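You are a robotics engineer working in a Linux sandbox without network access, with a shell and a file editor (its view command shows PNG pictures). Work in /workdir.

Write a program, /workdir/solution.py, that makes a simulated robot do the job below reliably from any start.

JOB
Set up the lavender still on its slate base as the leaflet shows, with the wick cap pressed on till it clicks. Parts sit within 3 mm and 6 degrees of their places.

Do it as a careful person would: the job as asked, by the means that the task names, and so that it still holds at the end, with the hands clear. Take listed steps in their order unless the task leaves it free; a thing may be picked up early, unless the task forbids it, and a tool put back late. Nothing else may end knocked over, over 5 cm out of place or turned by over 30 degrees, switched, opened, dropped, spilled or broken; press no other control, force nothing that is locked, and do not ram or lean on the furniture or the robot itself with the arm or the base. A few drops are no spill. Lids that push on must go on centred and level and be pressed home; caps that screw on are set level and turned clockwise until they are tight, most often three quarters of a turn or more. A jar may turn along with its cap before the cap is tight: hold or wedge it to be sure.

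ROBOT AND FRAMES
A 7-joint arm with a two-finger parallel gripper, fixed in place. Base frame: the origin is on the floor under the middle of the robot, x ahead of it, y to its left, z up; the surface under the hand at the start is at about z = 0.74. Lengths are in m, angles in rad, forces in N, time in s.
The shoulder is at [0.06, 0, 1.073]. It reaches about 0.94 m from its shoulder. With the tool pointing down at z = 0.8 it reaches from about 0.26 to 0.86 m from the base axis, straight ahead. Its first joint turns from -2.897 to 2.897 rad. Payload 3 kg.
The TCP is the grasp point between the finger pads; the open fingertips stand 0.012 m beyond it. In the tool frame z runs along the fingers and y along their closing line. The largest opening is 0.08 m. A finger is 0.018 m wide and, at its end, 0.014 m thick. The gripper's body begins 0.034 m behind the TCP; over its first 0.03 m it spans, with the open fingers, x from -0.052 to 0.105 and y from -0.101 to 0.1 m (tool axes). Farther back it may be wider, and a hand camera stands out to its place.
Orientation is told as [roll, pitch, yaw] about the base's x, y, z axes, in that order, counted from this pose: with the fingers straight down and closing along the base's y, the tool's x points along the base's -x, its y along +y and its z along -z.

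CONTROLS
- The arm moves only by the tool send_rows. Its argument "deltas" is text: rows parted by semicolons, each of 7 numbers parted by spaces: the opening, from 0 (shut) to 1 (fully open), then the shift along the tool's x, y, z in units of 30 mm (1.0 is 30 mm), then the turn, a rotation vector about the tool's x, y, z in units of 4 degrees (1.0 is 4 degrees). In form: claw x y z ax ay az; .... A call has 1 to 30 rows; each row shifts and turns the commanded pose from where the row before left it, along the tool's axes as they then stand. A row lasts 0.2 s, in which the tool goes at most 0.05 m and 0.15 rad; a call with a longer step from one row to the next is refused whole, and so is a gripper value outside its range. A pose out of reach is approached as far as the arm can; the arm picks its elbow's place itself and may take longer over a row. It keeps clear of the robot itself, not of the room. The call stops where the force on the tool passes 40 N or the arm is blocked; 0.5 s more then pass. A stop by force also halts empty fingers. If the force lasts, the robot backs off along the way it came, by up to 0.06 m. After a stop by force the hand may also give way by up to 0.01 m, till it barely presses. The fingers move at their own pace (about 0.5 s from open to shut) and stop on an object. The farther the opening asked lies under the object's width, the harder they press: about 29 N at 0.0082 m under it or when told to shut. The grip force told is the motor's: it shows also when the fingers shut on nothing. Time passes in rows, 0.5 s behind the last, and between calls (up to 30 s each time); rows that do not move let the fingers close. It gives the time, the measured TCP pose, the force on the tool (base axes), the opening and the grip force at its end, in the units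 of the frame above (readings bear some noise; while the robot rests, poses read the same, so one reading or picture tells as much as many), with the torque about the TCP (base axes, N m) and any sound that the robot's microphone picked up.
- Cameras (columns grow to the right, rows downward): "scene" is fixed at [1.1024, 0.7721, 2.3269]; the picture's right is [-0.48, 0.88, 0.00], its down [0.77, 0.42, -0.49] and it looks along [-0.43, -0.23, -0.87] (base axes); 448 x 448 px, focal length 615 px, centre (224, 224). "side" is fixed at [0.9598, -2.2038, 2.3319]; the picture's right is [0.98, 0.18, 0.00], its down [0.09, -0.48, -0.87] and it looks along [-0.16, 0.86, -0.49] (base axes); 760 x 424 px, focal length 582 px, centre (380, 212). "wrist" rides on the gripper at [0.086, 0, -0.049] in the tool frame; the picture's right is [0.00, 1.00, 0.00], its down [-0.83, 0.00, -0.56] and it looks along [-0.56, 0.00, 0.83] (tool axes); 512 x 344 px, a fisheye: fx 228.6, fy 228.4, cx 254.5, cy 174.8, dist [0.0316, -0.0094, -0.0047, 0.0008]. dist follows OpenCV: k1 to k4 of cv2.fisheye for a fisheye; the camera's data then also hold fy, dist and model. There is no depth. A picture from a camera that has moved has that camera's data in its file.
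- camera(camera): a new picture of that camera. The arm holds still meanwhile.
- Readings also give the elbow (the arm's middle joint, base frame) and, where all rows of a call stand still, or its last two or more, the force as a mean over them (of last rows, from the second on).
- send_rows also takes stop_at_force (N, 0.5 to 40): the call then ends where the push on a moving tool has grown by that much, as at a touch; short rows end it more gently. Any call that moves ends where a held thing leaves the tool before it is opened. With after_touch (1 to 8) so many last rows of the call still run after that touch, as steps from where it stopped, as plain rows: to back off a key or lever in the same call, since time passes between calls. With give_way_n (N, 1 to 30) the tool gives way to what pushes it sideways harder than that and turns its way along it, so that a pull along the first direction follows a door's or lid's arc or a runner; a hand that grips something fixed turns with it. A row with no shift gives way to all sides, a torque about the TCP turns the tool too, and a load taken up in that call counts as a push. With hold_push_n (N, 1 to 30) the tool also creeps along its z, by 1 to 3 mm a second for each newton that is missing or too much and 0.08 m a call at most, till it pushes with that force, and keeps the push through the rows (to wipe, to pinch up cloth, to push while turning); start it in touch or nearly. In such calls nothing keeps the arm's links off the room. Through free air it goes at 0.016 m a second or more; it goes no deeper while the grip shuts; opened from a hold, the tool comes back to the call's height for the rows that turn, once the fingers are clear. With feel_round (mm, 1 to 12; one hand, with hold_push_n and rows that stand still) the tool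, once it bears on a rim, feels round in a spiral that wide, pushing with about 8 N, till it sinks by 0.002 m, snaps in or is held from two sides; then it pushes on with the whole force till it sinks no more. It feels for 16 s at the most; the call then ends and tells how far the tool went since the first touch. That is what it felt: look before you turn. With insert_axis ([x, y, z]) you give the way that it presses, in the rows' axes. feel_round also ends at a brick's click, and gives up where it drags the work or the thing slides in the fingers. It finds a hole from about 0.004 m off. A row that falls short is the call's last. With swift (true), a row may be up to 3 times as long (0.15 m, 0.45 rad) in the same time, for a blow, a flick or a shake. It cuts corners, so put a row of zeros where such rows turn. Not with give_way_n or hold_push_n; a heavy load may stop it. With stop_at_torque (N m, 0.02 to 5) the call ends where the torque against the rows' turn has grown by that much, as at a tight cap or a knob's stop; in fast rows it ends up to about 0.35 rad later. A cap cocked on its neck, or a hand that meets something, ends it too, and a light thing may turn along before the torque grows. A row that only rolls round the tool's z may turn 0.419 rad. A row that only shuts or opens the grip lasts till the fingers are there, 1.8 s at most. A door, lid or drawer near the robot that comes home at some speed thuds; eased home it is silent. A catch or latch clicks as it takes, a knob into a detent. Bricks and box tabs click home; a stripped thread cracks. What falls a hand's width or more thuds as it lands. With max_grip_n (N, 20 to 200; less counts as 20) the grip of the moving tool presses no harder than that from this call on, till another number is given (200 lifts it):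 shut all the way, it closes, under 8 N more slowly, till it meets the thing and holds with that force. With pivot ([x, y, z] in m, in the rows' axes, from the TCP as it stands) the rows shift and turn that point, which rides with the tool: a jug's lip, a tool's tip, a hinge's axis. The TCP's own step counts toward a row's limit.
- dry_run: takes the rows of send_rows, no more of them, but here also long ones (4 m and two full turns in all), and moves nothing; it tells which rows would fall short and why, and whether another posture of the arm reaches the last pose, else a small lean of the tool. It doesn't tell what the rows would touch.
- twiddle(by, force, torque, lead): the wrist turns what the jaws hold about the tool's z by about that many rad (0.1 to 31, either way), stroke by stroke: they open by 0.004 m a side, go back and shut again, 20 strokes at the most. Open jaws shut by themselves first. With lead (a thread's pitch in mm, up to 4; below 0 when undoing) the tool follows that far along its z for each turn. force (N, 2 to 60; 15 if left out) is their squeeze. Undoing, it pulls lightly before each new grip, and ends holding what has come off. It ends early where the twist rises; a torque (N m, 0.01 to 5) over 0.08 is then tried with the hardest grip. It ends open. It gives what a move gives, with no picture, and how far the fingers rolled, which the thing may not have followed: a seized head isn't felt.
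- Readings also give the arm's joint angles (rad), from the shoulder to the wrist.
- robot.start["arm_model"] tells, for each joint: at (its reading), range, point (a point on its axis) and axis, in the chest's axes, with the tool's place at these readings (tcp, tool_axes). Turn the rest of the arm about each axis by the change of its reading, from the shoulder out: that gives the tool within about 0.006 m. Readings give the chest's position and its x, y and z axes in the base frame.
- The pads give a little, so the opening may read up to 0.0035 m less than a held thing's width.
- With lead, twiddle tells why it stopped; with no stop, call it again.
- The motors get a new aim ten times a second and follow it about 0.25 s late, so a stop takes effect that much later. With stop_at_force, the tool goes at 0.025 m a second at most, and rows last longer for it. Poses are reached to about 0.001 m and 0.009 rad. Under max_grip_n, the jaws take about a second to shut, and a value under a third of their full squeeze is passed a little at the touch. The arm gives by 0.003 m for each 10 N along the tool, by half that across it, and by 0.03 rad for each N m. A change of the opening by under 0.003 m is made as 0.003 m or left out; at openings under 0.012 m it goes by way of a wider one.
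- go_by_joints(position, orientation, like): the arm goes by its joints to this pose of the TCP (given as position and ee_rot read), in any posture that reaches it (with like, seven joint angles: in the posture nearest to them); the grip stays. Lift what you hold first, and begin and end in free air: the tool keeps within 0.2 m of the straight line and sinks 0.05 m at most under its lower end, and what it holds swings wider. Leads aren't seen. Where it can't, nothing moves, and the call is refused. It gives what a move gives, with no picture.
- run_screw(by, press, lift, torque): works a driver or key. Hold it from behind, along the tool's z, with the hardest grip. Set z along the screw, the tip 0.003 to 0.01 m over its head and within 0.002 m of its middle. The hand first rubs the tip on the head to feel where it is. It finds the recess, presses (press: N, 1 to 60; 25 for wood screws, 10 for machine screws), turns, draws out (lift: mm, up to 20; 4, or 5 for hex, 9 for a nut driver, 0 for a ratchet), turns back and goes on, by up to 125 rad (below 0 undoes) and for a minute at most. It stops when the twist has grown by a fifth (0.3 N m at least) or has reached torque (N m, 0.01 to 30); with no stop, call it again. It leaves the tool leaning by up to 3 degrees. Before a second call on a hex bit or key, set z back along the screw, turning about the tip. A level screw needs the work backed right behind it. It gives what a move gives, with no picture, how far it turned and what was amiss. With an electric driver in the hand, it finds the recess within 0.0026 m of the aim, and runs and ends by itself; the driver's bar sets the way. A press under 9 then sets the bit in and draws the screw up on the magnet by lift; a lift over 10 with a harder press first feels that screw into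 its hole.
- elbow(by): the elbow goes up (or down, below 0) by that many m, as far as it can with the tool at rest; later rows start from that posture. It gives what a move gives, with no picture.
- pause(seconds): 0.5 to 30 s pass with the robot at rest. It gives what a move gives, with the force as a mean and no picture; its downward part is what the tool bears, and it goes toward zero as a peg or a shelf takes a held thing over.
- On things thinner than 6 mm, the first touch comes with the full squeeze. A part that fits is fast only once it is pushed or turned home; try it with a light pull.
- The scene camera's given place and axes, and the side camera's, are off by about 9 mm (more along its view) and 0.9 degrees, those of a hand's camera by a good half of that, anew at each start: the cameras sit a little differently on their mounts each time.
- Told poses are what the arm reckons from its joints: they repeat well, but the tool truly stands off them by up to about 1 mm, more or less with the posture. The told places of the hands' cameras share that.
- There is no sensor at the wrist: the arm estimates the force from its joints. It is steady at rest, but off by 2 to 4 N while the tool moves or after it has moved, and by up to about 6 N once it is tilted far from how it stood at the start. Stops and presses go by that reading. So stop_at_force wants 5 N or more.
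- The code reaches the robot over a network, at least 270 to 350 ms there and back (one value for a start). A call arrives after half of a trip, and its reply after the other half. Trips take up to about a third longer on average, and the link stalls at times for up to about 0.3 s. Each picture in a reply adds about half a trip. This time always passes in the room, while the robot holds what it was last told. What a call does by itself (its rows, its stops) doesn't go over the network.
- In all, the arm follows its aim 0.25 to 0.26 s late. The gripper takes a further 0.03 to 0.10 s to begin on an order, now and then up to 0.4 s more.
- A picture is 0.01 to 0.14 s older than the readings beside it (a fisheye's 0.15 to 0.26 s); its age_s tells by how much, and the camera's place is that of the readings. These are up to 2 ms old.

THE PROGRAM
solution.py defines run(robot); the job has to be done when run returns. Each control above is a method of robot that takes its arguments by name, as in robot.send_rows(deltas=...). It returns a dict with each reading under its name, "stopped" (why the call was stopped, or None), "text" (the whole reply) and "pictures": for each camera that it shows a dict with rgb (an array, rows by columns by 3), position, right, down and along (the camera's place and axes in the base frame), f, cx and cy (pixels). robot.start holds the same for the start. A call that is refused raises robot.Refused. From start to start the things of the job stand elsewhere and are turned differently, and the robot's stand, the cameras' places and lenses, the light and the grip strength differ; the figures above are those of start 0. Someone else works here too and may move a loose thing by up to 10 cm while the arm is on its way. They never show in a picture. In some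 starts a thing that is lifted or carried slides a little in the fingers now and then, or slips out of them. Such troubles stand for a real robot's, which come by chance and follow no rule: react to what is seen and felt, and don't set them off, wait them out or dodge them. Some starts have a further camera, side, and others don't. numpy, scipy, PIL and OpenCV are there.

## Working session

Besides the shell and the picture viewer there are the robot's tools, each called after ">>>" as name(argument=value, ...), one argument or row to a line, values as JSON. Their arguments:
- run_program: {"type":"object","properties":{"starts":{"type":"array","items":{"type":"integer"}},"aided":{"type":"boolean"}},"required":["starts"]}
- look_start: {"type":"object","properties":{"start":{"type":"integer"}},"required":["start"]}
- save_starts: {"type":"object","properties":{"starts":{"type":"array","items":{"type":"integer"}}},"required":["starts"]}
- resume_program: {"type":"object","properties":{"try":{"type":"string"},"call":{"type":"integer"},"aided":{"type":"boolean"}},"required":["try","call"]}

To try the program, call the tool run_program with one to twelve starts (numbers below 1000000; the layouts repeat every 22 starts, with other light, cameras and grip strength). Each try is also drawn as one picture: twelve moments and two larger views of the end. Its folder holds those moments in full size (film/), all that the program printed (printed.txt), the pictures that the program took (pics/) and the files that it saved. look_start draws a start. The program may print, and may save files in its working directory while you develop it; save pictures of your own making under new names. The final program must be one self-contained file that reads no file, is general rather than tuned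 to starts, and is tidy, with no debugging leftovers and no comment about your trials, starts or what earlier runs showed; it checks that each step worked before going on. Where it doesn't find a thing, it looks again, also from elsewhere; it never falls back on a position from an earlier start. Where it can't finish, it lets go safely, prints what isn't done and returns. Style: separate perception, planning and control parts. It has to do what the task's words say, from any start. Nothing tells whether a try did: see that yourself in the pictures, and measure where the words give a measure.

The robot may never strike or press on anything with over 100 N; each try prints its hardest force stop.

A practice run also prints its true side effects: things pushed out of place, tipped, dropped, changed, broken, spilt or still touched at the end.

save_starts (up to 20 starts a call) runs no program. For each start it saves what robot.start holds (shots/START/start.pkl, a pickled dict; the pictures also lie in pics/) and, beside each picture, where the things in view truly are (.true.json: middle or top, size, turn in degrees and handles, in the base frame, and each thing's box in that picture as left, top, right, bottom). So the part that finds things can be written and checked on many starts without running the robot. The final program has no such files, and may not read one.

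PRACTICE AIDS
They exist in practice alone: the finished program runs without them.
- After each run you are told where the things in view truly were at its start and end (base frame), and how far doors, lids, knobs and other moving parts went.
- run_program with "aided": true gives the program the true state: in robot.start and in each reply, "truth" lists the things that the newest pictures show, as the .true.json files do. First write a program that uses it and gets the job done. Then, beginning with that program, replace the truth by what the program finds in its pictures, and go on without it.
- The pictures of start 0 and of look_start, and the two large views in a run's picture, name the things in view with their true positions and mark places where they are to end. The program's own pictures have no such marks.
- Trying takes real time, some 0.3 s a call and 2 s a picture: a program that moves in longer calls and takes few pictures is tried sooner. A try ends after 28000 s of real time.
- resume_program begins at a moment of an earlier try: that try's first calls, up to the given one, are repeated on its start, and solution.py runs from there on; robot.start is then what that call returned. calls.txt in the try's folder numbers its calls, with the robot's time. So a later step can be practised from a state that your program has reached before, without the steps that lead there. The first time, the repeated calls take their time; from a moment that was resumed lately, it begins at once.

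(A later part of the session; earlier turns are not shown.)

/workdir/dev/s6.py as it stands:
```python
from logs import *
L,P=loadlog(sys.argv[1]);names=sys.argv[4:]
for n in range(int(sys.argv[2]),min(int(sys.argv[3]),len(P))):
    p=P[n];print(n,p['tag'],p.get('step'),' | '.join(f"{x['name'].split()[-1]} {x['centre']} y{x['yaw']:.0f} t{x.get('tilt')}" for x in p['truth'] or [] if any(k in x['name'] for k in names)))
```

>>> run_program(
  starts=[38,39,40,41,44,45,46,47],
  aided=true,
)

```text
start 38: the program ran to its end; ended at 1534 s after 694 calls; force stops 0; side effects: none; picture: runs/023_start38/film.png
truly, at the start (base frame, m): slate base middle [0.534, 0.558, 0.751], turned 45.0 degrees; iron leg middle [0.087, 0.51, 0.785], turned -37.0 degrees; iron leg middle [0.119, 0.486, 0.785], turned -37.0 degrees; iron leg middle [0.151, 0.462, 0.785], turned -37.0 degrees; iron leg middle [0.114, 0.545, 0.785], turned -37.0 degrees; iron leg middle [0.146, 0.521, 0.785], turned -37.0 degrees; iron leg middle [0.178, 0.497, 0.785], turned -37.0 degrees; trivet ring middle [0.242, 0.629, 0.747], turned -45.0 degrees; trivet ring middle [0.071, 0.774, 0.747], turned 164.0 degrees; spirit burner middle [0.302, 0.34, 0.755], turned 176.0 degrees; small beaker middle [0.679, 0.31, 0.761], turned -68.0 degrees; copper boiler middle [0.49, 0.263, 0.777], turned -117.0 degrees; copper column middle [0.672, 0.484, 0.766], turned -42.0 degrees; lavender cartridge middle [0.339, 0.439, 0.753], turned 55.0 degrees; onion head middle [0.589, 0.384, 0.77], turned -71.0 degrees; cooling bucket middle [0.588, 0.067, 0.775], turned -118.0 degrees
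truly, at the end (base frame, m): slate base middle [0.534, 0.558, 0.751], turned 45.0 degrees; iron leg middle [0.573, 0.564, 0.783], turned -86.0 degrees; iron leg middle [0.631, 0.623, 0.783], turned -110.0 degrees; iron leg middle [0.47, 0.46, 0.783], turned -75.0 degrees; iron leg middle [0.529, 0.519, 0.783], turned -63.0 degrees; trivet ring middle [0.487, 0.508, 0.815], turned -75.0 degrees; trivet ring middle [0.582, 0.613, 0.815], turned 45.0 degrees; copper boiler middle [0.483, 0.506, 0.851], turned -96.0 degrees; copper column middle [0.482, 0.507, 0.905], turned -22.0 degrees; onion head middle [0.482, 0.507, 0.952], turned -47.0 degrees; cooling bucket middle [0.585, 0.612, 0.849], turned -166.0 degrees; cooling coil middle [0.584, 0.611, 0.869], turned 46.0 degrees; swan neck pipe middle [0.533, 0.559, 0.953], turned 46.0 degrees
At the beaker: a part slipped out of the fingers.
At the leg 6: the leg 6 may sit badly.
At the leg 6: the slate isn't where it was.
At the bucket: a part slipped out of the fingers.
The still is set up.

start 39: the program ran to its end; ended at 908 s after 436 calls; force stops 0; side effects: none; picture: runs/023_start39/film.png
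truly, at the start (base frame, m): slate base middle [0.562, 0.523, 0.751], turned 59.0 degrees; iron leg middle [0.183, 0.502, 0.785], turned -51.0 degrees; iron leg middle [0.208, 0.471, 0.785], turned -51.0 degrees; iron leg middle [0.233, 0.44, 0.785], turned -51.0 degrees; iron leg middle [0.217, 0.53, 0.785], turned -51.0 degrees; iron leg middle [0.242, 0.499, 0.785], turned -51.0 degrees; iron leg middle [0.268, 0.467, 0.785], turned -51.0 degrees; trivet ring middle [0.331, 0.595, 0.747], turned 101.0 degrees; trivet ring middle [0.065, 0.714, 0.747], turned 82.0 degrees; spirit burner middle [0.376, 0.426, 0.755], turned -38.0 degrees; small beaker middle [0.372, 0.309, 0.761], turned 144.0 degrees; copper boiler middle [0.74, 0.327, 0.777], turned 15.0 degrees; copper column middle [0.598, 0.149, 0.766], turned -30.0 degrees; lavender cartridge middle [0.471, 0.229, 0.753], turned 49.0 degrees; onion head middle [0.86, 0.246, 0.77], turned 39.0 degrees; cooling bucket middle [0.761, -0.015, 0.775], turned 73.0 degrees
truly, at the end (base frame, m): slate base middle [0.563, 0.523, 0.751], turned 59.0 degrees; iron leg middle [0.568, 0.485, 0.783], turned -99.0 degrees; iron leg middle [0.599, 0.538, 0.783], turned -87.0 degrees; iron leg middle [0.641, 0.609, 0.783], turned 70.0 degrees; iron leg middle [0.484, 0.486, 0.783], turned -75.0 degrees; iron leg middle [0.526, 0.413, 0.783], turned -75.0 degrees; iron leg middle [0.558, 0.609, 0.783], turned -76.0 degrees; trivet ring middle [0.522, 0.463, 0.815], turned 60.0 degrees; trivet ring middle [0.597, 0.588, 0.815], turned 60.0 degrees; spirit burner middle [0.526, 0.46, 0.773], turned -26.0 degrees; small beaker middle [0.6, 0.586, 0.779], turned 0.0 degrees; copper boiler middle [0.527, 0.461, 0.851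], turned 39.0 degrees; copper column middle [0.526, 0.46, 0.905], turned -6.0 degrees; lavender cartridge middle [0.526, 0.46, 0.906], turned 61.0 degrees; onion head middle [0.527, 0.461, 0.952], turned 60.0 degrees; cooling bucket middle [0.599, 0.586, 0.849], turned 122.0 degrees
The still is set up.

start 40: the program ran to its end; ended at 940 s after 448 calls; force stops 0; side effects: none; picture: runs/023_start40/film.png
truly, at the start (base frame, m): slate base middle [0.496, 0.582, 0.751], turned -119.0 degrees; iron leg middle [0.067, 0.561, 0.785], turned -52.0 degrees; iron leg middle [0.092, 0.529, 0.785], turned -52.0 degrees; iron leg middle [0.116, 0.497, 0.785], turned -52.0 degrees; iron leg middle [0.102, 0.588, 0.785], turned -52.0 degrees; iron leg middle [0.127, 0.556, 0.785], turned -52.0 degrees; iron leg middle [0.151, 0.524, 0.785], turned -52.0 degrees; trivet ring middle [0.226, 0.615, 0.747], turned 38.0 degrees; trivet ring middle [0.091, 0.764, 0.747], turned -131.0 degrees; spirit burner middle [0.18, 0.436, 0.755], turned -21.0 degrees; small beaker middle [0.295, 0.386, 0.761], turned 87.0 degrees; copper boiler middle [0.591, 0.376, 0.777], turned 121.0 degrees; copper column middle [0.402, 0.185, 0.766], turned -35.0 degrees; lavender cartridge middle [0.408, 0.369, 0.753], turned -120.0 degrees; onion head middle [0.577, 0.183, 0.77], turned 35.0 degrees; cooling bucket middle [0.668, 0.093, 0.775], turned -46.0 degrees
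truly, at the end (base frame, m): slate base middle [0.496, 0.582, 0.751], turned -119.0 degrees; iron leg middle [0.504, 0.495, 0.783], turned -88.0 degrees; iron leg middle [0.461, 0.565, 0.783], turned -89.0 degrees; iron leg middle [0.42, 0.493, 0.783], turned -88.0 degrees; iron leg middle [0.49, 0.621, 0.783], turned -76.0 degrees; iron leg middle [0.53, 0.693, 0.783], turned -177.0 degrees; iron leg middle [0.573, 0.621, 0.783], turned 165.0 degrees; trivet ring middle [0.532, 0.648, 0.815], turned 1.0 degrees; trivet ring middle [0.459, 0.517, 0.815], turned 122.0 degrees; spirit burner middle [0.533, 0.645, 0.773], turned 94.0 degrees; small beaker middle [0.461, 0.517, 0.779], turned 77.0 degrees; copper boiler middle [0.531, 0.646, 0.851], turned 133.0 degrees; copper column middle [0.531, 0.645, 0.905], turned -165.0 degrees; lavender cartridge middle [0.532, 0.645, 0.906], turned 89.0 degrees; onion head middle [0.532, 0.644, 0.952], turned -8.0 degrees; cooling bucket middle [0.461, 0.519, 0.849], turned 3.0 degrees
At the cartridge: the cartridge can't be reached.
The still is set up.

start 41: the program ran to its end; ended at 914 s after 444 calls; force stops 0; side effects: none; picture: runs/023_start41/film.png
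truly, at the start (base frame, m): slate base middle [0.538, 0.595, 0.751], turned 47.0 degrees; iron leg middle [0.106, 0.588, 0.785], turned -57.0 degrees; iron leg middle [0.128, 0.554, 0.785], turned -57.0 degrees; iron leg middle [0.15, 0.521, 0.785], turned -57.0 degrees; iron leg middle [0.143, 0.612, 0.785], turned -57.0 degrees; iron leg middle [0.165, 0.578, 0.785], turned -57.0 degrees; iron leg middle [0.187, 0.545, 0.785], turned -57.0 degrees; trivet ring middle [0.264, 0.675, 0.747], turned 28.0 degrees; trivet ring middle [0.074, 0.831, 0.747], turned -47.0 degrees; spirit burner middle [0.313, 0.388, 0.755], turned 144.0 degrees; small beaker middle [0.44, 0.36, 0.761], turned 121.0 degrees; copper boiler middle [0.559, 0.341, 0.777], turned -49.0 degrees; copper column middle [0.437, 0.26, 0.766], turned -56.0 degrees; lavender cartridge middle [0.347, 0.304, 0.753], turned 89.0 degrees; onion head middle [0.512, 0.214, 0.77], turned -57.0 degrees; cooling bucket middle [0.617, 0.142, 0.775], turned -117.0 degrees
truly, at the end (base frame, m): slate base middle [0.538, 0.595, 0.751], turned 47.0 degrees; iron leg middle [0.577, 0.601, 0.783], turned -92.0 degrees; iron leg middle [0.478, 0.495, 0.783], turned -92.0 degrees; iron leg middle [0.633, 0.662, 0.783], turned 171.0 degrees; iron leg middle [0.535, 0.557, 0.783], turned -94.0 degrees; trivet ring middle [0.486, 0.544, 0.815], turned 48.0 degrees; trivet ring middle [0.591, 0.65, 0.815], turned -72.0 degrees; spirit burner middle [0.489, 0.542, 0.773], turned 144.0 degrees; small beaker middle [0.588, 0.649, 0.779], turned -155.0 degrees; copper boiler middle [0.489, 0.542, 0.851], turned -37.0 degrees; copper column middle [0.489, 0.542, 0.905], turned -33.0 degrees; lavender cartridge middle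 [0.489, 0.541, 0.906], turned 89.0 degrees; onion head middle [0.489, 0.543, 0.952], turned -33.0 degrees; cooling bucket middle [0.587, 0.647, 0.849], turned -21.0 degrees; cooling coil middle [0.588, 0.649, 0.869], turned 48.0 degrees; swan neck pipe middle [0.538, 0.596, 0.953], turned 47.0 degrees
The still is set up.

start 44: the program ran to its end; ended at 3931 s after 1447 calls; force stops 0; side effects: still leg on the floor; picture: runs/023_start44/film.png
truly, at the start (base frame, m): slate base middle [0.445, 0.445, 0.751], turned -45.0 degrees; iron leg middle [0.066, 0.529, 0.785], turned -40.0 degrees; iron leg middle [0.097, 0.503, 0.785], turned -40.0 degrees; iron leg middle [0.128, 0.478, 0.785], turned -40.0 degrees; iron leg middle [0.094, 0.563, 0.785], turned -40.0 degrees; iron leg middle [0.125, 0.537, 0.785], turned -40.0 degrees; iron leg middle [0.156, 0.512, 0.785], turned -40.0 degrees; trivet ring middle [0.57, 0.557, 0.747], turned -56.0 degrees; trivet ring middle [0.167, 0.676, 0.747], turned -53.0 degrees; spirit burner middle [0.347, 0.274, 0.755], turned -140.0 degrees; small beaker middle [0.275, 0.413, 0.761], turned -58.0 degrees; copper boiler middle [0.595, 0.241, 0.777], turned -44.0 degrees; copper column middle [0.443, 0.265, 0.766], turned -130.0 degrees; lavender cartridge middle [0.382, 0.338, 0.753], turned -99.0 degrees; onion head middle [0.773, 0.174, 0.77], turned -69.0 degrees; cooling bucket middle [0.562, 0.043, 0.775], turned 105.0 degrees
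truly, at the end (base frame, m): slate base middle [0.445, 0.445, 0.751], turned -45.0 degrees; iron leg middle [0.407, 0.45, 0.783], turned -72.0 degrees; iron leg middle [0.451, 0.406, 0.783], turned -60.0 degrees; iron leg middle [0.02, 0.282, 0.007], turned 38.0 degrees; iron leg middle [0.428, 0.53, 0.783], turned -73.0 degrees; iron leg middle [0.349, 0.509, 0.783], turned -58.0 degrees; iron leg middle [0.531, 0.428, 0.783], turned -72.0 degrees; trivet ring middle [0.57, 0.557, 0.747], turned -56.0 degrees; trivet ring middle [0.167, 0.676, 0.747], turned -53.0 degrees; spirit burner middle [0.393, 0.496, 0.773], turned -117.0 degrees; small beaker middle [0.496, 0.393, 0.779], turned -78.0 degrees; copper boiler middle [0.595, 0.241, 0.777], turned -44.0 degrees; copper column middle [0.443, 0.265, 0.766], turned -130.0 degrees; lavender cartridge middle [0.382, 0.338, 0.753], turned -99.0 degrees; onion head middle [0.773, 0.174, 0.77], turned -69.0 degrees; cooling bucket middle [0.562, 0.043, 0.775], turned 105.0 degrees
At the wick cap: the wick cap may sit badly.
At the leg 6: a part slipped out of the fingers.
At the leg 6: the leg 6 is missing.
At the leg 6: the leg 6 is missing.
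At the leg 6: the leg 6 is missing.
At the leg 6: the leg 6 is missing.
At the leg 6: the leg 6 is missing.
At the leg 6: the leg 6 is missing.
At the leg 6: the leg 6 is missing.
At the leg 6: the leg 6 is missing.
At the leg 6: the leg 6 is missing.
At the leg 6: the leg 6 is missing.
At the leg 6: the leg 6 is missing.
Stopped: the leg 6 has been tried often enough.
Not done: leg 6, flame ring, drop ring, boiler, bucket, column, coil, cartridge, head, pipe.

start 45: the program ran to its end; ended at 885 s after 428 calls; force stops 0; side effects: none; picture: runs/023_start45/film.png
truly, at the start (base frame, m): slate base middle [0.401, 0.514, 0.751], turned 99.0 degrees; iron leg middle [0.023, 0.532, 0.785], turned -30.0 degrees; iron leg middle [0.058, 0.512, 0.785], turned -30.0 degrees; iron leg middle [0.093, 0.492, 0.785], turned -30.0 degrees; iron leg middle [0.045, 0.57, 0.785], turned -30.0 degrees; iron leg middle [0.079, 0.55, 0.785], turned -30.0 degrees; iron leg middle [0.114, 0.53, 0.785], turned -30.0 degrees; trivet ring middle [-0.094, 0.654, 0.747], turned -132.0 degrees; trivet ring middle [0.055, 0.827, 0.747], turned 115.0 degrees; spirit burner middle [0.196, 0.639, 0.755], turned -35.0 degrees; small beaker middle [0.587, 0.413, 0.761], turned 46.0 degrees; copper boiler middle [0.515, 0.232, 0.777], turned -100.0 degrees; copper column middle [0.338, 0.259, 0.766], turned 64.0 degrees; lavender cartridge middle [0.248, 0.368, 0.753], turned 165.0 degrees; onion head middle [0.404, 0.113, 0.77], turned 109.0 degrees; cooling bucket middle [0.594, 0.001, 0.775], turned 176.0 degrees
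truly, at the end (base frame, m): slate base middle [0.401, 0.514, 0.751], turned 99.0 degrees; iron leg middle [0.342, 0.578, 0.783], turned -63.0 degrees; iron leg middle [0.42, 0.548, 0.783], turned -63.0 degrees; iron leg middle [0.406, 0.631, 0.783], turned -51.0 degrees; iron leg middle [0.365, 0.434, 0.783], turned -75.0 degrees; iron leg middle [0.443, 0.406, 0.783], turned -75.0 degrees; iron leg middle [0.429, 0.487, 0.783], turned -21.0 degrees; trivet ring middle [0.415, 0.44, 0.815], turned -141.0 degrees; trivet ring middle [0.386, 0.586, 0.815], turned 99.0 degrees; spirit burner middle [0.413, 0.443, 0.773], turned -56.0 degrees; small beaker middle [0.39, 0.585, 0.779], turned 74.0 degrees; copper boiler middle [0.412, 0.443, 0.851], turned -73.0 degrees; copper column middle [0.413, 0.443, 0.905], turned 68.0 degrees; lavender cartridge middle [0.412, 0.442, 0.906], turned 161.0 degrees; onion head middle [0.413, 0.444, 0.952], turned 148.0 degrees; cooling bucket middle [0.39, 0.586, 0.849], turned -121.0 degrees
The still is set up.

start 46: the program ran to its end; ended at 884 s after 440 calls; force stops 0; side effects: none; picture: runs/023_start46/film.png
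truly, at the start (base frame, m): slate base middle [0.498, 0.523, 0.751], turned 135.0 degrees; iron leg middle [0.113, 0.5, 0.785], turned -47.0 degrees; iron leg middle [0.14, 0.471, 0.785], turned -47.0 degrees; iron leg middle [0.167, 0.441, 0.785], turned -47.0 degrees; iron leg middle [0.145, 0.53, 0.785], turned -47.0 degrees; iron leg middle [0.172, 0.501, 0.785], turned -47.0 degrees; iron leg middle [0.2, 0.471, 0.785], turned -47.0 degrees; trivet ring middle [0.234, 0.637, 0.747], turned -57.0 degrees; trivet ring middle [0.082, 0.762, 0.747], turned -152.0 degrees; spirit burner middle [0.387, 0.174, 0.755], turned 110.0 degrees; small beaker middle [0.523, 0.281, 0.761], turned -23.0 degrees; copper boiler middle [0.701, 0.353, 0.777], turned 163.0 degrees; copper column middle [0.474, 0.217, 0.766], turned 44.0 degrees; lavender cartridge middle [0.349, 0.473, 0.753], turned -66.0 degrees; onion head middle [0.533, 0.059, 0.77], turned -35.0 degrees; cooling bucket middle [0.665, 0.023, 0.775], turned 134.0 degrees
truly, at the end (base frame, m): slate base middle [0.498, 0.523, 0.751], turned 135.0 degrees; trivet ring middle [0.554, 0.471, 0.815], turned -105.0 degrees; trivet ring middle [0.445, 0.573, 0.815], turned 135.0 degrees; copper boiler middle [0.55, 0.472, 0.851], turned 177.0 degrees; copper column middle [0.549, 0.471, 0.905], turned 59.0 degrees; onion head middle [0.55, 0.472, 0.952], turned 5.0 degrees; cooling bucket middle [0.448, 0.576, 0.849], turned -175.0 degrees; cooling coil middle [0.448, 0.576, 0.869], turned 135.0 degrees; swan neck pipe middle [0.5, 0.524, 0.953], turned 135.0 degrees
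The still is set up.

start 47: the program ran to its end; ended at 844 s after 425 calls; force stops 1, the hardest at 40 N; side effects: none; picture: runs/023_start47/film.png
truly, at the start (base frame, m): slate base middle [0.429, 0.462, 0.751], turned -48.0 degrees; iron leg middle [0.128, 0.525, 0.785], turned -46.0 degrees; iron leg middle [0.16, 0.556, 0.785], turned -46.0 degrees; iron leg middle [0.215, 0.498, 0.785], turned -46.0 degrees; trivet ring middle [0.229, 0.648, 0.747], turned -42.0 degrees; trivet ring middle [0.023, 0.658, 0.747], turned -162.0 degrees; spirit burner middle [0.536, 0.624, 0.755], turned -99.0 degrees; small beaker middle [0.482, 0.584, 0.761], turned 55.0 degrees; copper boiler middle [0.593, 0.291, 0.777], turned 151.0 degrees; copper column middle [0.373, 0.316, 0.766], turned -149.0 degrees; lavender cartridge middle [0.661, 0.411, 0.753], turned -177.0 degrees; onion head middle [0.492, 0.125, 0.77], turned -79.0 degrees; cooling bucket middle [0.682, 0.031, 0.775], turned -144.0 degrees; cooling coil middle [0.817, 0.188, 0.783], turned -87.0 degrees; swan neck pipe middle [0.302, 0.774, 0.807], turned -32.0 degrees; wick cap middle [0.587, 0.501, 0.752], turned 136.0 degrees
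truly, at the end (base frame, m): slate base middle [0.429, 0.462, 0.751], turned -48.0 degrees; trivet ring middle [0.383, 0.518, 0.815], turned -48.0 degrees; trivet ring middle [0.479, 0.405, 0.815], turned -167.0 degrees; copper boiler middle [0.38, 0.517, 0.851], turned 175.0 degrees; copper column middle [0.38, 0.516, 0.905], turned -136.0 degrees; onion head middle [0.38, 0.516, 0.952], turned -43.0 degrees; cooling bucket middle [0.479, 0.408, 0.849], turned -107.0 degrees; cooling coil middle [0.478, 0.408, 0.869], turned -48.0 degrees; swan neck pipe middle [0.43, 0.462, 0.953], turned -48.0 degrees
The still is set up.
```

```bash
cd /workdir/dev; python score.py 023; cd ../runs; echo; grep -nE "stopped" 023_start47/log.txt | grep -v "stop_at_force" | cut -c1-330; echo; grep -n -B12 "^trouble" 023_start44/log.txt | sed -n 1,30p | cut -c1-230
```

```text
023_start38 15 max xy 2.7 beaker:xy1.3,z0.0,t180,y0 bucket:xy2.7,z0.0,t0,y0 cartridge:xy2.7,z0.8,t0,y0
023_start39 15 max xy 1.6 
023_start40 15 max xy 1.9 
023_start41 15 max xy 1.1 
023_start44 12 max xy 497.7 boiler:xy325.1,z-74.0,t0,y0 bucket:xy356.8,z-74.0,t0,y0 column:xy236.5,z-139.0,t0,y0 cartridge:xy158.7,z-152.2,t0,y0 head:xy497.7,z-182.0,t0,y0
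023_start45 15 max xy 1.7 
023_start46 16 max xy 2.1 bucket:xy2.1,z0.0,t0,y0 coil:xy2.1,z0.0,t0,y0
023_start47 18 max xy 1.7 


149-sunk [wick cap] proud=6.73 miss=[0.1, 0.5, 6.7]
150-   pic 29 check_load 450MB
151-load [wick cap] held=[-1.8, 0.1, 15.3]/[0.4, 175.4, 0.4] kept=0.654 merit=0.654 slid=[0.2, 0.0, 0.3]/[0.1, -0.2, 0.0] most=0.319
152-   c113 t250.6 n4 {'hold_push_n': 10} p[0.3957, 0.4981, 0.8026] F[-0.7, -1.8, 10.4] w0.0247 g37.4 mean force: [-1.05, -2.26, 9.47]
153-pushed [wick cap] proud=6.73
154-   c114 t260.3 n5 {'hold_push_n': 10, 'feel_round': 4} p[0.393, 0.4958, 0.797] F[0.1, -2.2, 2.3] w0.0247 g36.8 mean force: [0.13, -0.78, 7.05] | the tool went since the first touch: [-0.0029, -0.0027, -0.0055] | stopped in row
155-felt [wick cap] proud=1.12 text=mean force: [0.13, -0.78, 7.05] | the tool went since the first touch: [-0.0029, -0.0027, -0.0055] | stopped in row 5: it sank and bears again, or is held from two sides; the commanded pose is n
156-   c115 t261.9 n3  p[0.3932, 0.4958, 0.7965] F[0.1, -1.9, -0.4] w0.0399 g0.0 mean force: [0.21, -1.8, -0.08]
157-   c116 t264.6 n9  p[0.389, 0.492, 0.8567] F[-0.7, 0.3, -0.5] w0.0399 g0.0 mean force: [-0.77, 0.1, -0.54]
158-   pic 30 measure 450MB
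159-slate [wick cap] slate=[446.1, 445.6, 740.4]/[0.0, 0.0, -44.8] was=[446.1, 445.5, 740.4]/[0.0, 0.0, -44.8] shown=0.958
160-measure [wick cap] off=[-0.8, -2.3, 0.0]/[0.0, 0.0, -96.0] shown=0.804 misfit=0.802
161:trouble [wick cap] what=the wick cap may sit badly tool=[389.0, 492.0, 856.7]/[-167.2, -59.1, -8.0]
--
363-   c250 t527.0 n18  p[0.1285, 0.4789, 0.8647] F[0.4, -0.5, -0.8] w0.0281 g0.0 mean force: [0.33, -0.38, -0.72]
364-   pic 56 line_up 450MB
365-look [leg 6] body=[128.2, 478.3, 749.4]/[0.0, 0.0, 0.0] was=[128.6, 478.5, 749.4]/[0.0, 0.0, 0.0] quality=0.841 grip=[0.0, 0.0, 55.0]/[0.0, 180.0, 0.0] cost=0.427 to=leg 6
366-   c252 t529.2 n1 {'stop_at_force': 8} p[0.1278, 0.4778, 0.8442] F[-0.4, -0.1, 0.9] w0.0281 g0.1 
367-   c253 t530.8 n1 {'stop_at_force': 8} p[0.1281, 0.4785, 0.8262] F[-0.3, -0.1, 0.4] w0.0281 g0.1 
368-   c254 t532.3 n1 {'stop_at_force': 8} p[0.1284, 0.4785, 0.813] F[-0.3, 0.1, 0.1] w0.0281 g0.0 
369-   c255 t533.4 n1 {'stop_at_force': 8} p[0.1284, 0.4785, 0.8037] F[0.0, 0.0, 0.3] w0.0281 g0.0 
370-   c256 t535.5 n4  p[0.1284, 0.4785, 0.8039] F[-0.1, 0.1, 0.2] w0.0137 g36.8 mean force: [-0.11, 0.06, 0.25]
371-   pic 57 take 450MB
372-shut [leg 6] held=[-0.2, 0.4, 54.4]/[-0.8, 179.6, -0.2] shown=0.625
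373-   c258 t538.7 n9  p[0.1282, 0.4779, 0.8637] F[0.0, -0.4, -1.6] w0.0129 g37.1 mean force: [0.04, -0.54, -1.41]
374-   c259 t541.3 n20  p[0.3082, 0.4587, 0.8942] F[-0.7, 1.2, -0.4] w0.0 g27.3 stopped in row 9: the held thing left the tool; the commanded pose is now the measured one
375:trouble [leg 6] what=a part slipped out of the fingers tool=[308.2, 458.7, 894.2]/[148.9, -100.8, 0.0]
--
511-   c354 t821.0 n0 {'posture': [1.18, -0.513, -0.244, 2.702, -0.147, 0.942, -1.381]} p[0.2783, 0.2963, 1.0218] F[0.2, 0.3, -0.9] w0.0802 g0.1 
512-   c355 t822.5 n0 {'posture': [0.932, -0.497, 0.002, 2.704, 0.002, 0.934, -1.499]} p[0.2787, 0.2961, 1.0219] F[0.4, 0.4, -0.6] w0.0802 g0.0 
```

```bash
cd /workdir/runs; grep -vE "^   (pic|c)|^state|^round|^scene|^before" 023_start40/log.txt | grep -E "cartridge" | cut -c1-210; echo; grep -vE "^   (pic|c)|^state|^round|^before" 023_start38/log.txt | grep -E "leg 6" | cut -c1-210
```

```text
look [cartridge] body=[407.9, 369.5, 739.9]/[0.0, 0.0, 0.0] was=[407.3, 368.7, 739.9]/[0.0, 0.0, 0.0] quality=0.693 grip=[0.0, 0.0, 25.3]/[0.0, 172.0, 0.0] cost=1.64 to=cartridge
shut [cartridge] held=[3.6, 0.3, 25.2]/[0.5, -172.2, -0.2] shown=0.655
load [cartridge] held=[3.6, 0.0, 25.2]/[0.5, -172.2, -0.2] kept=0.631 merit=0.631 slid=[-0.4, -0.3, -0.1]/[-0.1, 0.1, 0.1] most=0.395
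slate [cartridge] slate=[496.1, 581.0, 739.9]/[-0.0, -0.0, -118.9] was=[496.1, 581.5, 739.9]/[-0.0, -0.0, -118.9] shown=0.965
slate [cartridge] slate=[496.0, 581.2, 739.9]/[-0.0, -0.0, -118.9] was=[496.1, 581.5, 739.9]/[-0.0, -0.0, -118.9] shown=0.946
measure [cartridge] off=[-1.8, 0.1, -0.0]/[0.0, -0.0, 180.0] shown=0.773 misfit=0.607
trouble [cartridge] what=the cartridge can't be reached tool=[531.6, 644.8, 1007.1]/[-88.0, 149.1, 6.3]
slate2 [cartridge] slate=[496.3, 581.6, 739.9]/[-0.0, -0.0, -118.9] was=[496.1, 581.5, 739.9]/[-0.0, -0.0, -118.9] most=0.271
fallen [cartridge] quality=0.639 part=[-1.1, 0.0, 0.0]/[0.0, 0.0, 0.0]
inspect [cartridge] name=coil seated_shown=0.54 free_shown=0.545 off=0.287 part=[0.5, -0.7, -0.1]/[-0.0, 0.0, 1.0]
slate [cartridge] slate=[496.2, 581.4, 739.9]/[-0.0, -0.0, -118.9] was=[496.1, 581.5, 739.9]/[-0.0, -0.0, -118.9] shown=0.889
measure [cartridge] off=[-1.0, -0.2, 0.0]/[-0.0, 0.0, 0.0] shown=0.565 misfit=0.353

look [leg 6] body=[118.1, 486.9, 748.7]/[0.0, 0.0, 0.0] was=[118.6, 486.8, 748.7]/[0.0, 0.0, 0.0] quality=0.664 grip=[0.0, 0.0, 57.3]/[-0.0, -164.0, -0.0] cost=3.15 to=leg 6
shut [leg 6] held=[-15.9, -0.3, 55.4]/[0.2, 164.1, 0.1] shown=0.747
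load [leg 6] held=[-15.9, 0.0, 55.4]/[0.2, 164.1, 0.1] kept=0.498 merit=0.551 slid=[-4.8, -0.3, 5.7]/[0.0, -0.3, 0.1] most=5.76
slate [leg 6] slate=[532.9, 558.7, 739.7]/[0.0, 0.0, 45.4] was=[532.4, 559.6, 739.7]/[0.0, 0.0, 45.4] shown=0.744
sunk [leg 6] proud=3.97 miss=[-0.4, -0.4, 4.0]
load [leg 6] held=[-21.0, -0.3, 61.1]/[0.2, 163.8, 0.2] kept=0.608 merit=0.608 slid=[0.1, -0.0, -0.0]/[0.0, 0.0, 0.0] most=0.146
pushed [leg 6] proud=3.67
trouble [leg 6] what=the leg 6 may sit badly tool=[632.5, 624.8, 868.2]/[-166.9, -50.0, -23.3]
slate2 [leg 6] slate=[532.7, 558.6, 739.7]/[0.0, 0.0, 45.5] was=[532.4, 559.6, 739.7]/[0.0, 0.0, 45.4] most=1.21
inspect [leg 6] name=leg 6 seated_shown=0.32 free_shown=0.316 off=0.131 part=[-0.3, -0.2, -0.0]/[0.0, -0.0, 168.0]
inspect [leg 6] name=leg 5 seated_shown=0.713 free_shown=0.816 off=0.463 part=[-1.8, -0.5, 0.4]/[0.5, 0.9, 36.0]
inspect [leg 6] name=leg 4 seated_shown=0.74 free_shown=0.786 off=0.226 part=[0.5, 0.5, -0.0]/[-0.0, -0.0, 60.0]
inspect [leg 6] name=leg 3 seated_shown=0.726 free_shown=0.747 off=0.126 part=[0.2, 0.3, -0.0]/[0.0, -0.0, -24.0]
inspect [leg 6] name=beaker seated_shown=0.818 free_shown=0.913 off=0.141 part=[-0.3, 0.3, -0.0]/[-0.0, -0.0, 60.0]
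stray [leg 6] shape=LEG body=[654.4, 527.8, 746.7]/[-5.7, 89.9, 5.7] quality=0.472 close=0.159 middle=[630.1, 623.1, 746.7]
scene placed 8 missing ['leg 6'] 
slate2 [leg 6] slate=[532.2, 559.2, 739.7]/[0.0, 0.0, 45.3] was=[532.7, 558.6, 739.7]/[0.0, 0.0, 45.5] most=1.08
inspect [leg 6] name=leg 5 seated_shown=0.836 free_shown=0.815 off=0.434 part=[-0.7, -1.0, 0.4]/[0.0, -0.0, 36.0]
inspect [leg 6] name=leg 3 seated_shown=0.635 free_shown=0.705 off=0.082 part=[-0.2, -0.2, 0.0]/[0.0, -0.0, -24.0]
inspect [leg 6] name=beaker seated_shown=0.749 free_shown=0.734 off=0.156 part=[-0.4, 0.2, -0.0]/[0.0, -0.0, 60.0]
doubt [leg 6] shape=COIL body=[803.5, 157.2, 739.7]/[0.0, 0.0, 165.8] quality=0.398
stray [leg 6] shape=LEG body=[654.9, 525.5, 746.7]/[-2.6, 90.0, 2.6] quality=0.62 close=0.62 middle=[690.1, 532.4, 746.7]
look [leg 6] body=[671.7, 483.8, 739.7]/[0.0, 0.0, 0.0] was=[670.9, 486.3, 739.7]/[0.0, 0.0, 0.0] quality=0.721 grip=[0.0, 0.0, 40.0]/[0.0, 180.0, 0.0] cost=0.254 to=None
shut [leg 6] held=[-0.2, 0.5, 39.7]/[0.2, -179.9, 0.2] shown=0.782
load [leg 6] held=[-0.2, 0.0, 39.7]/[0.2, -179.9, 0.2] kept=0.803 merit=0.803 slid=[0.0, -0.1, -0.3]/[-0.2, -0.4, -0.0] most=0.518
sunk [leg 6] proud=-0.00604 miss=[0.4, 0.7, -0.0]
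slate2 [leg 6] slate=[530.5, 561.2, 739.7]/[0.0, 0.0, 45.5] was=[532.2, 559.2, 739.7]/[0.0, 0.0, 45.3] most=2.65
doubt [leg 6] shape=COIL body=[803.5, 157.2, 739.7]/[0.0, 0.0, 165.8] quality=0.453
stray [leg 6] shape=COLUMN body=[660.0, 241.2, 739.7]/[0.0, 0.0, 0.0] quality=0.614 close=0.614 middle=[660.0, 240.0, 765.7]
look [leg 6] body=[654.6, 525.4, 746.7]/[-2.0, 90.0, 2.0] was=[654.9, 525.5, 746.7]/[-2.6, 90.0, 2.6] quality=0.722 grip=[7.9, 0.0, 56.4]/[-0.0, -100.0, -0.0] cost=7.82 to=None
shut [leg 6] held=[-54.3, 0.2, 17.5]/[0.1, 99.9, 0.2] shown=0.577
load [leg 6] held=[-54.3, 0.0, 17.5]/[0.1, 99.9, 0.2] kept=0.598 merit=0.598 slid=[-0.4, -0.2, -0.4]/[-0.0, 0.5, -0.0] most=0.533
sunk [leg 6] proud=11.6 miss=[0.1, 0.6, 11.6]
load [leg 6] held=[-54.3, 0.0, 17.5]/[0.1, 99.9, 0.2] kept=0.485 merit=0.485 slid=[-0.3, -0.1, -0.5]/[-0.0, 0.1, -0.1] most=0.524
pushed [leg 6] proud=11.5
load [leg 6] held=[-54.3, 0.0, 17.5]/[0.1, 99.9, 0.2] kept=0.572 merit=0.572 slid=[-0.2, -0.2, -0.2]/[-0.0, 0.4, -0.1] most=0.296
sunk [leg 6] proud=10.4 miss=[0.4, -0.3, 10.4]
load [leg 6] held=[-54.3, 0.0, 17.5]/[0.1, 99.9, 0.2] kept=0.475 merit=0.475 slid=[-0.3, 0.1, -0.5]/[-0.0, 0.0, -0.1] most=0.485
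pushed [leg 6] proud=7.24
felt [leg 6] proud=0.587 text=mean force: [-1.56, -1.42, 8.95] | the tool went since the first touch: [0.0, -0.0007, -0.0001]
slate2 [leg 6] slate=[530.5, 561.2, 739.7]/[0.0, 0.0, 45.5] was=[530.5, 561.2, 739.7]/[0.0, 0.0, 45.5] most=0
stray [leg 6] shape=LEG body=[149.1, 463.8, 748.7]/[0.0, 0.0, 0.0] quality=0.782 close=0.782 middle=[150.2, 464.2, 784.7]
look [leg 6] body=[148.9, 464.8, 748.7]/[0.0, 0.0, 0.0] was=[149.1, 463.8, 748.7]/[0.0, 0.0, 0.0] quality=0.709 grip=[0.0, 0.0, 57.3]/[-0.0, -164.0, -0.0] cost=3.18 to=leg 6
shut [leg 6] held=[-15.6, -0.4, 55.8]/[-0.2, 164.1, 0.1] shown=0.785
load [leg 6] held=[-15.6, 0.0, 55.8]/[-0.2, 164.1, 0.1] kept=0.515 merit=0.515 slid=[0.2, -0.4, 0.2]/[0.0, 0.0, 0.1] most=0.444
slate [leg 6] slate=[530.5, 561.1, 739.7]/[0.0, 0.0, 45.5] was=[530.5, 561.2, 739.7]/[0.0, 0.0, 45.5] shown=0.219
load [leg 6] held=[-15.6, 0.0, 55.8]/[-0.2, 164.1, 0.1] kept=0.545 merit=0.653 slid=[-0.9, -0.2, 2.6]/[0.0, -0.1, 0.0] most=2.61
sunk [leg 6] proud=-0.454 miss=[-0.2, 0.9, -0.5]
trouble [leg 6] what=the slate isn't where it was tool=[148.3, 465.4, 869.5]/[137.1, -99.8, 19.4]
slate2 [leg 6] slate=[532.7, 559.0, 739.7]/[0.0, 0.0, 45.5] was=[530.5, 561.2, 739.7]/[0.0, 0.0, 45.5] most=2.32
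inspect [leg 6] name=leg 5 seated_shown=0.769 free_shown=0.778 off=0.351 part=[-0.4, -0.8, 0.5]/[0.0, -0.0, 36.0]
inspect [leg 6] name=leg 4 seated_shown=0.601 free_shown=0.721 off=0.557 part=[1.7, 0.3, 1.6]/[-0.5, -1.8, 60.0]
inspect [leg 6] name=leg 3 seated_shown=0.752 free_shown=0.818 off=0.101 part=[-0.1, 0.3, 0.0]/[0.0, -0.0, -24.0]
inspect [leg 6] name=leg 2 seated_shown=0.794 free_shown=0.852 off=0.228 part=[-0.5, -0.5, 0.0]/[0.0, -0.0, 12.0]
inspect [leg 6] name=leg 1 seated_shown=0.727 free_shown=0.814 off=0.123 part=[0.3, 0.3, 0.0]/[-0.0, 0.0, -60.0]
inspect [leg 6] name=wick cap seated_shown=0.838 free_shown=0.865 off=0.134 part=[0.2, 0.4, 0.1]/[-0.0, 0.0, 48.0]
inspect [leg 6] name=beaker seated_shown=0.809 free_shown=0.815 off=0.118 part=[-0.3, -0.1, -0.1]/[-0.0, -0.0, 60.0]
look [leg 6] body=[148.3, 465.4, 748.7]/[0.0, 0.0, 0.0] was=[148.9, 464.8, 748.7]/[0.0, 0.0, 0.0] quality=0.703 grip=[0.0, 0.0, 57.3]/[-0.0, -164.0, -0.0] cost=3.24 to=leg 6
shut [leg 6] held=[-15.1, 0.0, 55.4]/[0.4, 164.5, -0.2] shown=0.732
load [leg 6] held=[-15.1, 0.0, 55.4]/[0.4, 164.5, -0.2] kept=0.592 merit=0.592 slid=[0.1, -0.1, 0.6]/[0.2, -0.2, 0.2] most=0.647
slate [leg 6] slate=[532.9, 558.5, 739.7]/[0.0, 0.0, 45.5] was=[532.7, 559.0, 739.7]/[0.0, 0.0, 45.5] shown=0.756
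sunk [leg 6] proud=9.43 miss=[-0.4, -0.4, 9.4]
load [leg 6] held=[-15.1, 0.0, 55.4]/[0.4, 164.5, -0.2] kept=0.672 merit=0.672 slid=[0.0, -0.2, 0.4]/[0.1, 0.0, 0.1] most=0.428
pushed [leg 6] proud=-0.0715
slate [leg 6] slate=[533.1, 558.5, 739.7]/[0.0, 0.0, 45.4] was=[532.7, 559.0, 739.7]/[0.0, 0.0, 45.5] shown=0.733
measure [leg 6] off=[-0.2, 0.6, -0.0]/[0.0, -0.0, 168.0] shown=0.821 misfit=0.217
```

```bash
cd /workdir/runs; grep -vE "^   (c)|^state|^round|^before" 023_start38/log.txt | awk '/\[beaker\]/{f=1} /\[wick cap\]/{exit} f' | cut -c1-200 | grep -v "^slate " ; cd ../dev; python s6.py 023_start38 21 40 'small beaker'
```

```text
look [beaker] body=[678.2, 310.1, 739.7]/[0.0, 0.0, 0.0] was=[678.3, 312.0, 739.7]/[0.0, 0.0, 0.0] quality=0.669 grip=[0.0, 0.0, 29.3]/[0.0, 172.0, 0.0] cost=1.17 to=beaker
   pic 21 take 439MB
shut [beaker] held=[3.5, 0.2, 28.9]/[0.1, -172.4, -0.2] shown=0.548
trouble [beaker] what=a part slipped out of the fingers tool=[678.6, 310.0, 829.5]/[-18.2, 171.4, 1.2]
   pic 22 views_from 439MB
   pic 23 views_from 439MB
   pic 24 views_from 439MB
   pic 25 views_from 439MB
slate2 [beaker] slate=[530.8, 560.6, 739.7]/[0.0, 0.0, 45.4] was=[532.7, 558.9, 739.7]/[0.0, 0.0, 45.4] most=1.95
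doubt [beaker] shape=COIL body=[803.5, 157.2, 739.7]/[0.0, 0.0, 165.8] quality=0.477
stray [beaker] shape=BEAKER body=[721.7, 232.2, 759.7]/[-48.2, -80.3, -48.2] quality=0.816 close=0.816 middle=[678.6, 310.0, 829.5]
scene placed 1 missing [] BEAKER[0.712, 0.251, 0.76]t90
   pic 26 line_up 439MB
look [beaker] body=[721.2, 232.1, 759.7]/[-48.9, -80.0, -48.9] was=[721.7, 232.2, 759.7]/[-48.2, -80.3, -48.2] quality=0.721 grip=[-6.4, 0.0, 39.7]/[0.0, 140.0, 0.0] cost=8.31 to=beaker
   pic 27 take 439MB
shut [beaker] held=[20.9, 0.5, 35.0]/[0.6, -140.1, 0.2] shown=0.743
   pic 28 check_load 439MB
load [beaker] held=[20.9, 0.0, 35.0]/[0.6, -140.1, 0.2] kept=0.744 merit=0.744 slid=[-0.1, -0.0, 0.7]/[0.1, -0.1, -0.4] most=0.743
sunk [beaker] proud=4.52 miss=[0.3, 0.1, 4.5]
   pic 29 check_load 439MB
load [beaker] held=[20.9, 0.0, 35.0]/[0.6, -140.1, 0.2] kept=0.731 merit=0.731 slid=[-0.0, -0.1, 0.7]/[0.0, -0.0, -0.0] most=0.695
pushed [beaker] proud=4.37
   pic 30 check_load 439MB
load [beaker] held=[20.9, 0.0, 35.0]/[0.6, -140.1, 0.2] kept=0.757 merit=0.757 slid=[-0.1, -0.1, 0.7]/[0.0, -0.1, -0.1] most=0.782
sunk [beaker] proud=3.68 miss=[0.8, -0.7, 3.7]
   pic 31 check_load 439MB
load [beaker] held=[20.9, 0.0, 35.0]/[0.6, -140.1, 0.2] kept=0.621 merit=0.621 slid=[-0.4, -0.1, 0.8]/[0.1, -0.1, -0.3] most=0.907
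pushed [beaker] proud=0.688
   pic 32 measure 439MB
measure [beaker] off=[0.4, 1.5, 0.1]/[-0.0, -0.0, 60.0] shown=0.718 misfit=0.522
   pic 33 line_up 439MB
21 take beaker beaker [0.679, 0.309, 0.761] y-68 t0
22 views_from beaker beaker [0.712, 0.25, 0.76] y-152 t90
23 views_from beaker beaker [0.712, 0.25, 0.76] y-152 t90
24 views_from beaker beaker [0.712, 0.25, 0.76] y-152 t90
25 views_from beaker beaker [0.712, 0.25, 0.76] y-152 t90
26 line_up beaker beaker [0.712, 0.25, 0.76] y-152 t90
27 take beaker beaker [0.713, 0.25, 0.76] y-151 t90
28 check_load beaker beaker [0.584, 0.612, 0.813] y112 t179
29 check_load beaker beaker [0.584, 0.612, 0.783] y113 t179
30 check_load beaker beaker [0.582, 0.611, 0.812] y113 t179
31 check_load beaker beaker [0.584, 0.611, 0.782] y113 t179
32 measure beaker beaker [0.584, 0.61, 0.779] y113 t180
33 line_up wick cap beaker [0.584, 0.61, 0.779] y113 t180
34 take wick cap beaker [0.584, 0.61, 0.779] y113 t180
35 check_load wick cap beaker [0.584, 0.61, 0.779] y113 t180
36 measure wick cap 
37 line_up leg 1 beaker [0.584, 0.61, 0.779] y113 t180
38 take leg 1 beaker [0.584, 0.61, 0.779] y113 t180
39 check_load leg 1 beaker [0.584, 0.61, 0.779] y113 t180
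```

```bash
cd /workdir/runs; grep -nE "40 N|passed|blocked" 023_start47/log.txt | cut -c1-420 | head; echo; grep -vE "^   (pic|c)|^state|^round|^before|^slate " 023_start38/log.txt | grep -E "\[(bucket|cartridge|coil|drop ring)\]" | cut -c1-170
```

```text
293:   c203 t414.7 n8 {'stop_at_force': 6} p[0.4325, 0.4231, 0.8028] F[-1.7, 1.7, 0.8] w0.0135 g31.5 stops so far: 1, the hardest at 40 N | stopped in row 7: the force on the tool passed its limit at 40 N (the readings are from after the stop); the commanded pose is now the measured one
295:   c204 t416.4 n3  p[0.4325, 0.4231, 0.8029] F[-1.8, 1.7, 1.5] w0.0284 g0.0 mean force: [-1.86, 1.76, 1.33] | stops so far: 1, the hardest at 40 N
296:   c205 t419.1 n9  p[0.4324, 0.4235, 0.863] F[-0.5, 1.8, 2.1] w0.0284 g0.0 mean force: [-0.5, 1.83, 2.23] | stops so far: 1, the hardest at 40 N
304:   c207 t421.0 n1  p[0.4324, 0.4235, 0.8629] F[-0.4, 1.8, 2.1] w0.0284 g0.1 mean force: [-0.43, 1.8, 2.18] | stops so far: 1, the hardest at 40 N
305:   c208 t422.4 n0 {'posture': [0.843, 0.367, 0.007, 2.168, -0.005, 0.616, 1.271]} p[0.4324, 0.4235, 0.8631] F[-0.5, 3.0, 2.4] w0.0284 g0.1 stops so far: 1, the hardest at 40 N
306:   c209 t429.0 n28  p[0.1843, 0.4687, 0.8646] F[-0.5, 2.0, 2.0] w0.0284 g0.1 mean force: [-0.55, 1.93, 1.93] | stops so far: 1, the hardest at 40 N
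309:   c211 t431.3 n1 {'stop_at_force': 8} p[0.1829, 0.4686, 0.844] F[-0.6, 3.0, 2.2] w0.0284 g0.1 stops so far: 1, the hardest at 40 N
310:   c212 t432.9 n1 {'stop_at_force': 8} p[0.1831, 0.4677, 0.8269] F[-0.9, 3.1, 1.8] w0.0284 g0.0 stops so far: 1, the hardest at 40 N
311:   c213 t434.3 n1 {'stop_at_force': 8} p[0.1844, 0.4682, 0.8128] F[-0.9, 2.1, 0.5] w0.0284 g0.1 stops so far: 1, the hardest at 40 N
312:   c214 t435.6 n1 {'stop_at_force': 8} p[0.1829, 0.4686, 0.8046] F[0.3, 1.5, 2.0] w0.0284 g0.1 stops so far: 1, the hardest at 40 N

look [drop ring] body=[70.2, 777.6, 739.7]/[0.0, 0.0, 43.9] was=[69.5, 778.8, 739.7]/[0.0, 0.0, 43.1] quality=0.705 grip=[40.9, 23.6, 15.5]/[90.0, 155.9, 0.0] cost=0.298 
shut [drop ring] held=[0.3, -46.8, 15.2]/[-90.2, -155.6, -0.2] shown=0.615
load [drop ring] held=[0.3, -47.2, 15.2]/[-90.2, -155.6, -0.2] kept=0.744 merit=0.744 slid=[-0.1, -0.5, -0.4]/[-0.3, -0.1, 0.0] most=0.516
sunk [drop ring] proud=0.57 miss=[0.7, 0.2, 0.6]
measure [drop ring] off=[0.6, -0.0, 0.0]/[-0.0, -0.1, 120.1] shown=0.792 misfit=0.203
look [bucket] body=[587.5, 68.2, 739.7]/[0.0, 0.0, 0.0] was=[587.4, 68.4, 739.7]/[0.0, 0.0, 0.0] quality=0.577 grip=[48.9, 0.0, 60.0]/[127.3, -127.3, -0.0] cost=0.0917 to
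shut [bucket] held=[-0.1, 48.9, 59.6]/[-127.2, 127.4, 0.3] shown=0.71
trouble [bucket] what=a part slipped out of the fingers tool=[590.4, 563.0, 934.3]/[-5.5, 178.1, 1.8]
slate2 [bucket] slate=[532.8, 558.9, 739.7]/[0.0, 0.0, 45.4] was=[532.7, 559.0, 739.7]/[0.0, 0.0, 45.5] most=0.221
inspect [bucket] name=boiler seated_shown=0.706 free_shown=0.707 off=0.151 part=[-0.3, -0.4, 0.0]/[-0.1, 0.0, 0.4]
inspect [bucket] name=drop ring seated_shown=0.743 free_shown=0.759 off=0.431 part=[0.7, 1.1, 0.1]/[-0.0, -0.1, 120.0]
doubt [bucket] shape=HEAD body=[587.5, 386.5, 739.7]/[0.0, 0.0, 0.0] quality=0.309
stray [bucket] shape=BUCKET body=[634.1, 466.4, 739.7]/[0.0, 0.0, 0.0] quality=0.582 close=0.0972 middle=[590.4, 563.0, 934.3]
slate2 [bucket] slate=[532.0, 558.7, 739.7]/[0.0, 0.0, 45.5] was=[532.7, 559.0, 739.7]/[0.0, 0.0, 45.5] most=0.767
inspect [bucket] name=drop ring seated_shown=0.778 free_shown=0.798 off=0.637 part=[0.7, 1.8, 0.2]/[0.0, -0.1, 120.3]
doubt [bucket] shape=HEAD body=[587.5, 386.5, 739.7]/[0.0, 0.0, 0.0] quality=0.29
doubt [bucket] shape=COIL body=[803.5, 157.2, 739.7]/[0.0, 0.0, 165.8] quality=0.438
stray [bucket] shape=BUCKET body=[633.7, 466.3, 739.7]/[0.0, 0.0, 0.0] quality=0.641 close=0.641 middle=[634.1, 466.4, 774.7]
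stray [bucket] shape=HEAD body=[583.0, 367.5, 739.7]/[0.0, 0.0, 0.0] quality=0.82 close=0.0881 middle=[634.1, 466.4, 774.7]
slate2 [bucket] slate=[531.9, 559.6, 739.7]/[0.0, 0.0, 45.3] was=[532.7, 559.0, 739.7]/[0.0, 0.0, 45.5] most=1.23
inspect [bucket] name=boiler seated_shown=0.725 free_shown=0.786 off=0.333 part=[-0.5, -0.9, 0.1]/[-0.0, 0.1, 0.2]
doubt [bucket] shape=COIL body=[803.5, 157.2, 739.7]/[0.0, 0.0, 165.8] quality=0.434
stray [bucket] shape=HEAD body=[582.5, 367.7, 739.7]/[0.0, 0.0, 0.0] quality=0.891 close=0.891 middle=[583.0, 367.5, 769.7]
look [bucket] body=[633.8, 466.3, 739.7]/[0.0, 0.0, 0.0] was=[633.7, 466.3, 739.7]/[0.0, 0.0, 0.0] quality=0.653 grip=[48.9, 0.0, 60.0]/[127.3, -127.3, -0.0] cost=0.0206 
shut [bucket] held=[-1.2, 48.8, 60.2]/[-127.5, 126.7, 0.2] shown=0.646
load [bucket] held=[-1.2, 48.9, 60.2]/[-127.5, 126.7, 0.2] kept=0.795 merit=0.795 slid=[1.9, -0.7, -0.4]/[-0.2, 0.1, -0.0] most=2.08
sunk [bucket] proud=0.678 miss=[1.0, 0.9, 0.7]
measure [bucket] off=[1.6, 1.3, -0.0]/[0.0, 0.0, -132.1] shown=0.834 misfit=0.693
look [coil] body=[805.0, 156.2, 739.7]/[-0.0, -0.0, -156.9] was=[803.5, 157.2, 739.7]/[0.0, 0.0, 165.8] quality=0.656 grip=[0.0, 0.0, 78.3]/[171.5, -45.9, 12.0] cost=1.35
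look [coil] body=[805.2, 156.6, 739.7]/[-0.0, -0.0, -156.8] was=[805.0, 156.2, 739.7]/[-0.0, -0.0, -156.9] quality=0.703 grip=[0.0, 0.0, 78.3]/[171.5, -45.9, 12.0] cost=1
shut [coil] held=[-11.3, -0.7, 76.3]/[-171.1, 46.6, -12.3] shown=0.79
load [coil] held=[-11.3, 0.0, 76.3]/[-171.1, 46.6, -12.3] kept=0.555 merit=0.555 slid=[0.0, -0.2, -0.0]/[-0.2, -0.3, 0.0] most=0.347
sunk [coil] proud=0.329 miss=[0.6, 0.6, 0.3]
measure [coil] off=[1.9, 0.7, -0.0]/[-0.0, -0.0, 0.8] shown=0.528 misfit=0.666
look [cartridge] body=[338.8, 439.9, 739.7]/[0.0, 0.0, 0.0] was=[338.6, 440.4, 739.7]/[0.0, 0.0, 0.0] quality=0.758 grip=[0.0, 0.0, 24.0]/[0.0, 180.0, 0.0] cost=0.84 to=c
shut [cartridge] held=[0.5, -0.3, 24.4]/[0.2, -179.8, -0.5] shown=0.719
load [cartridge] held=[0.5, 0.0, 24.4]/[0.2, -179.8, -0.5] kept=0.647 merit=0.67 slid=[-0.5, -0.2, 0.2]/[0.1, -0.3, -0.0] most=0.576
measure [cartridge] off=[-1.7, -0.1, -0.0]/[0.0, 0.0, 12.0] shown=0.718 misfit=0.566
```

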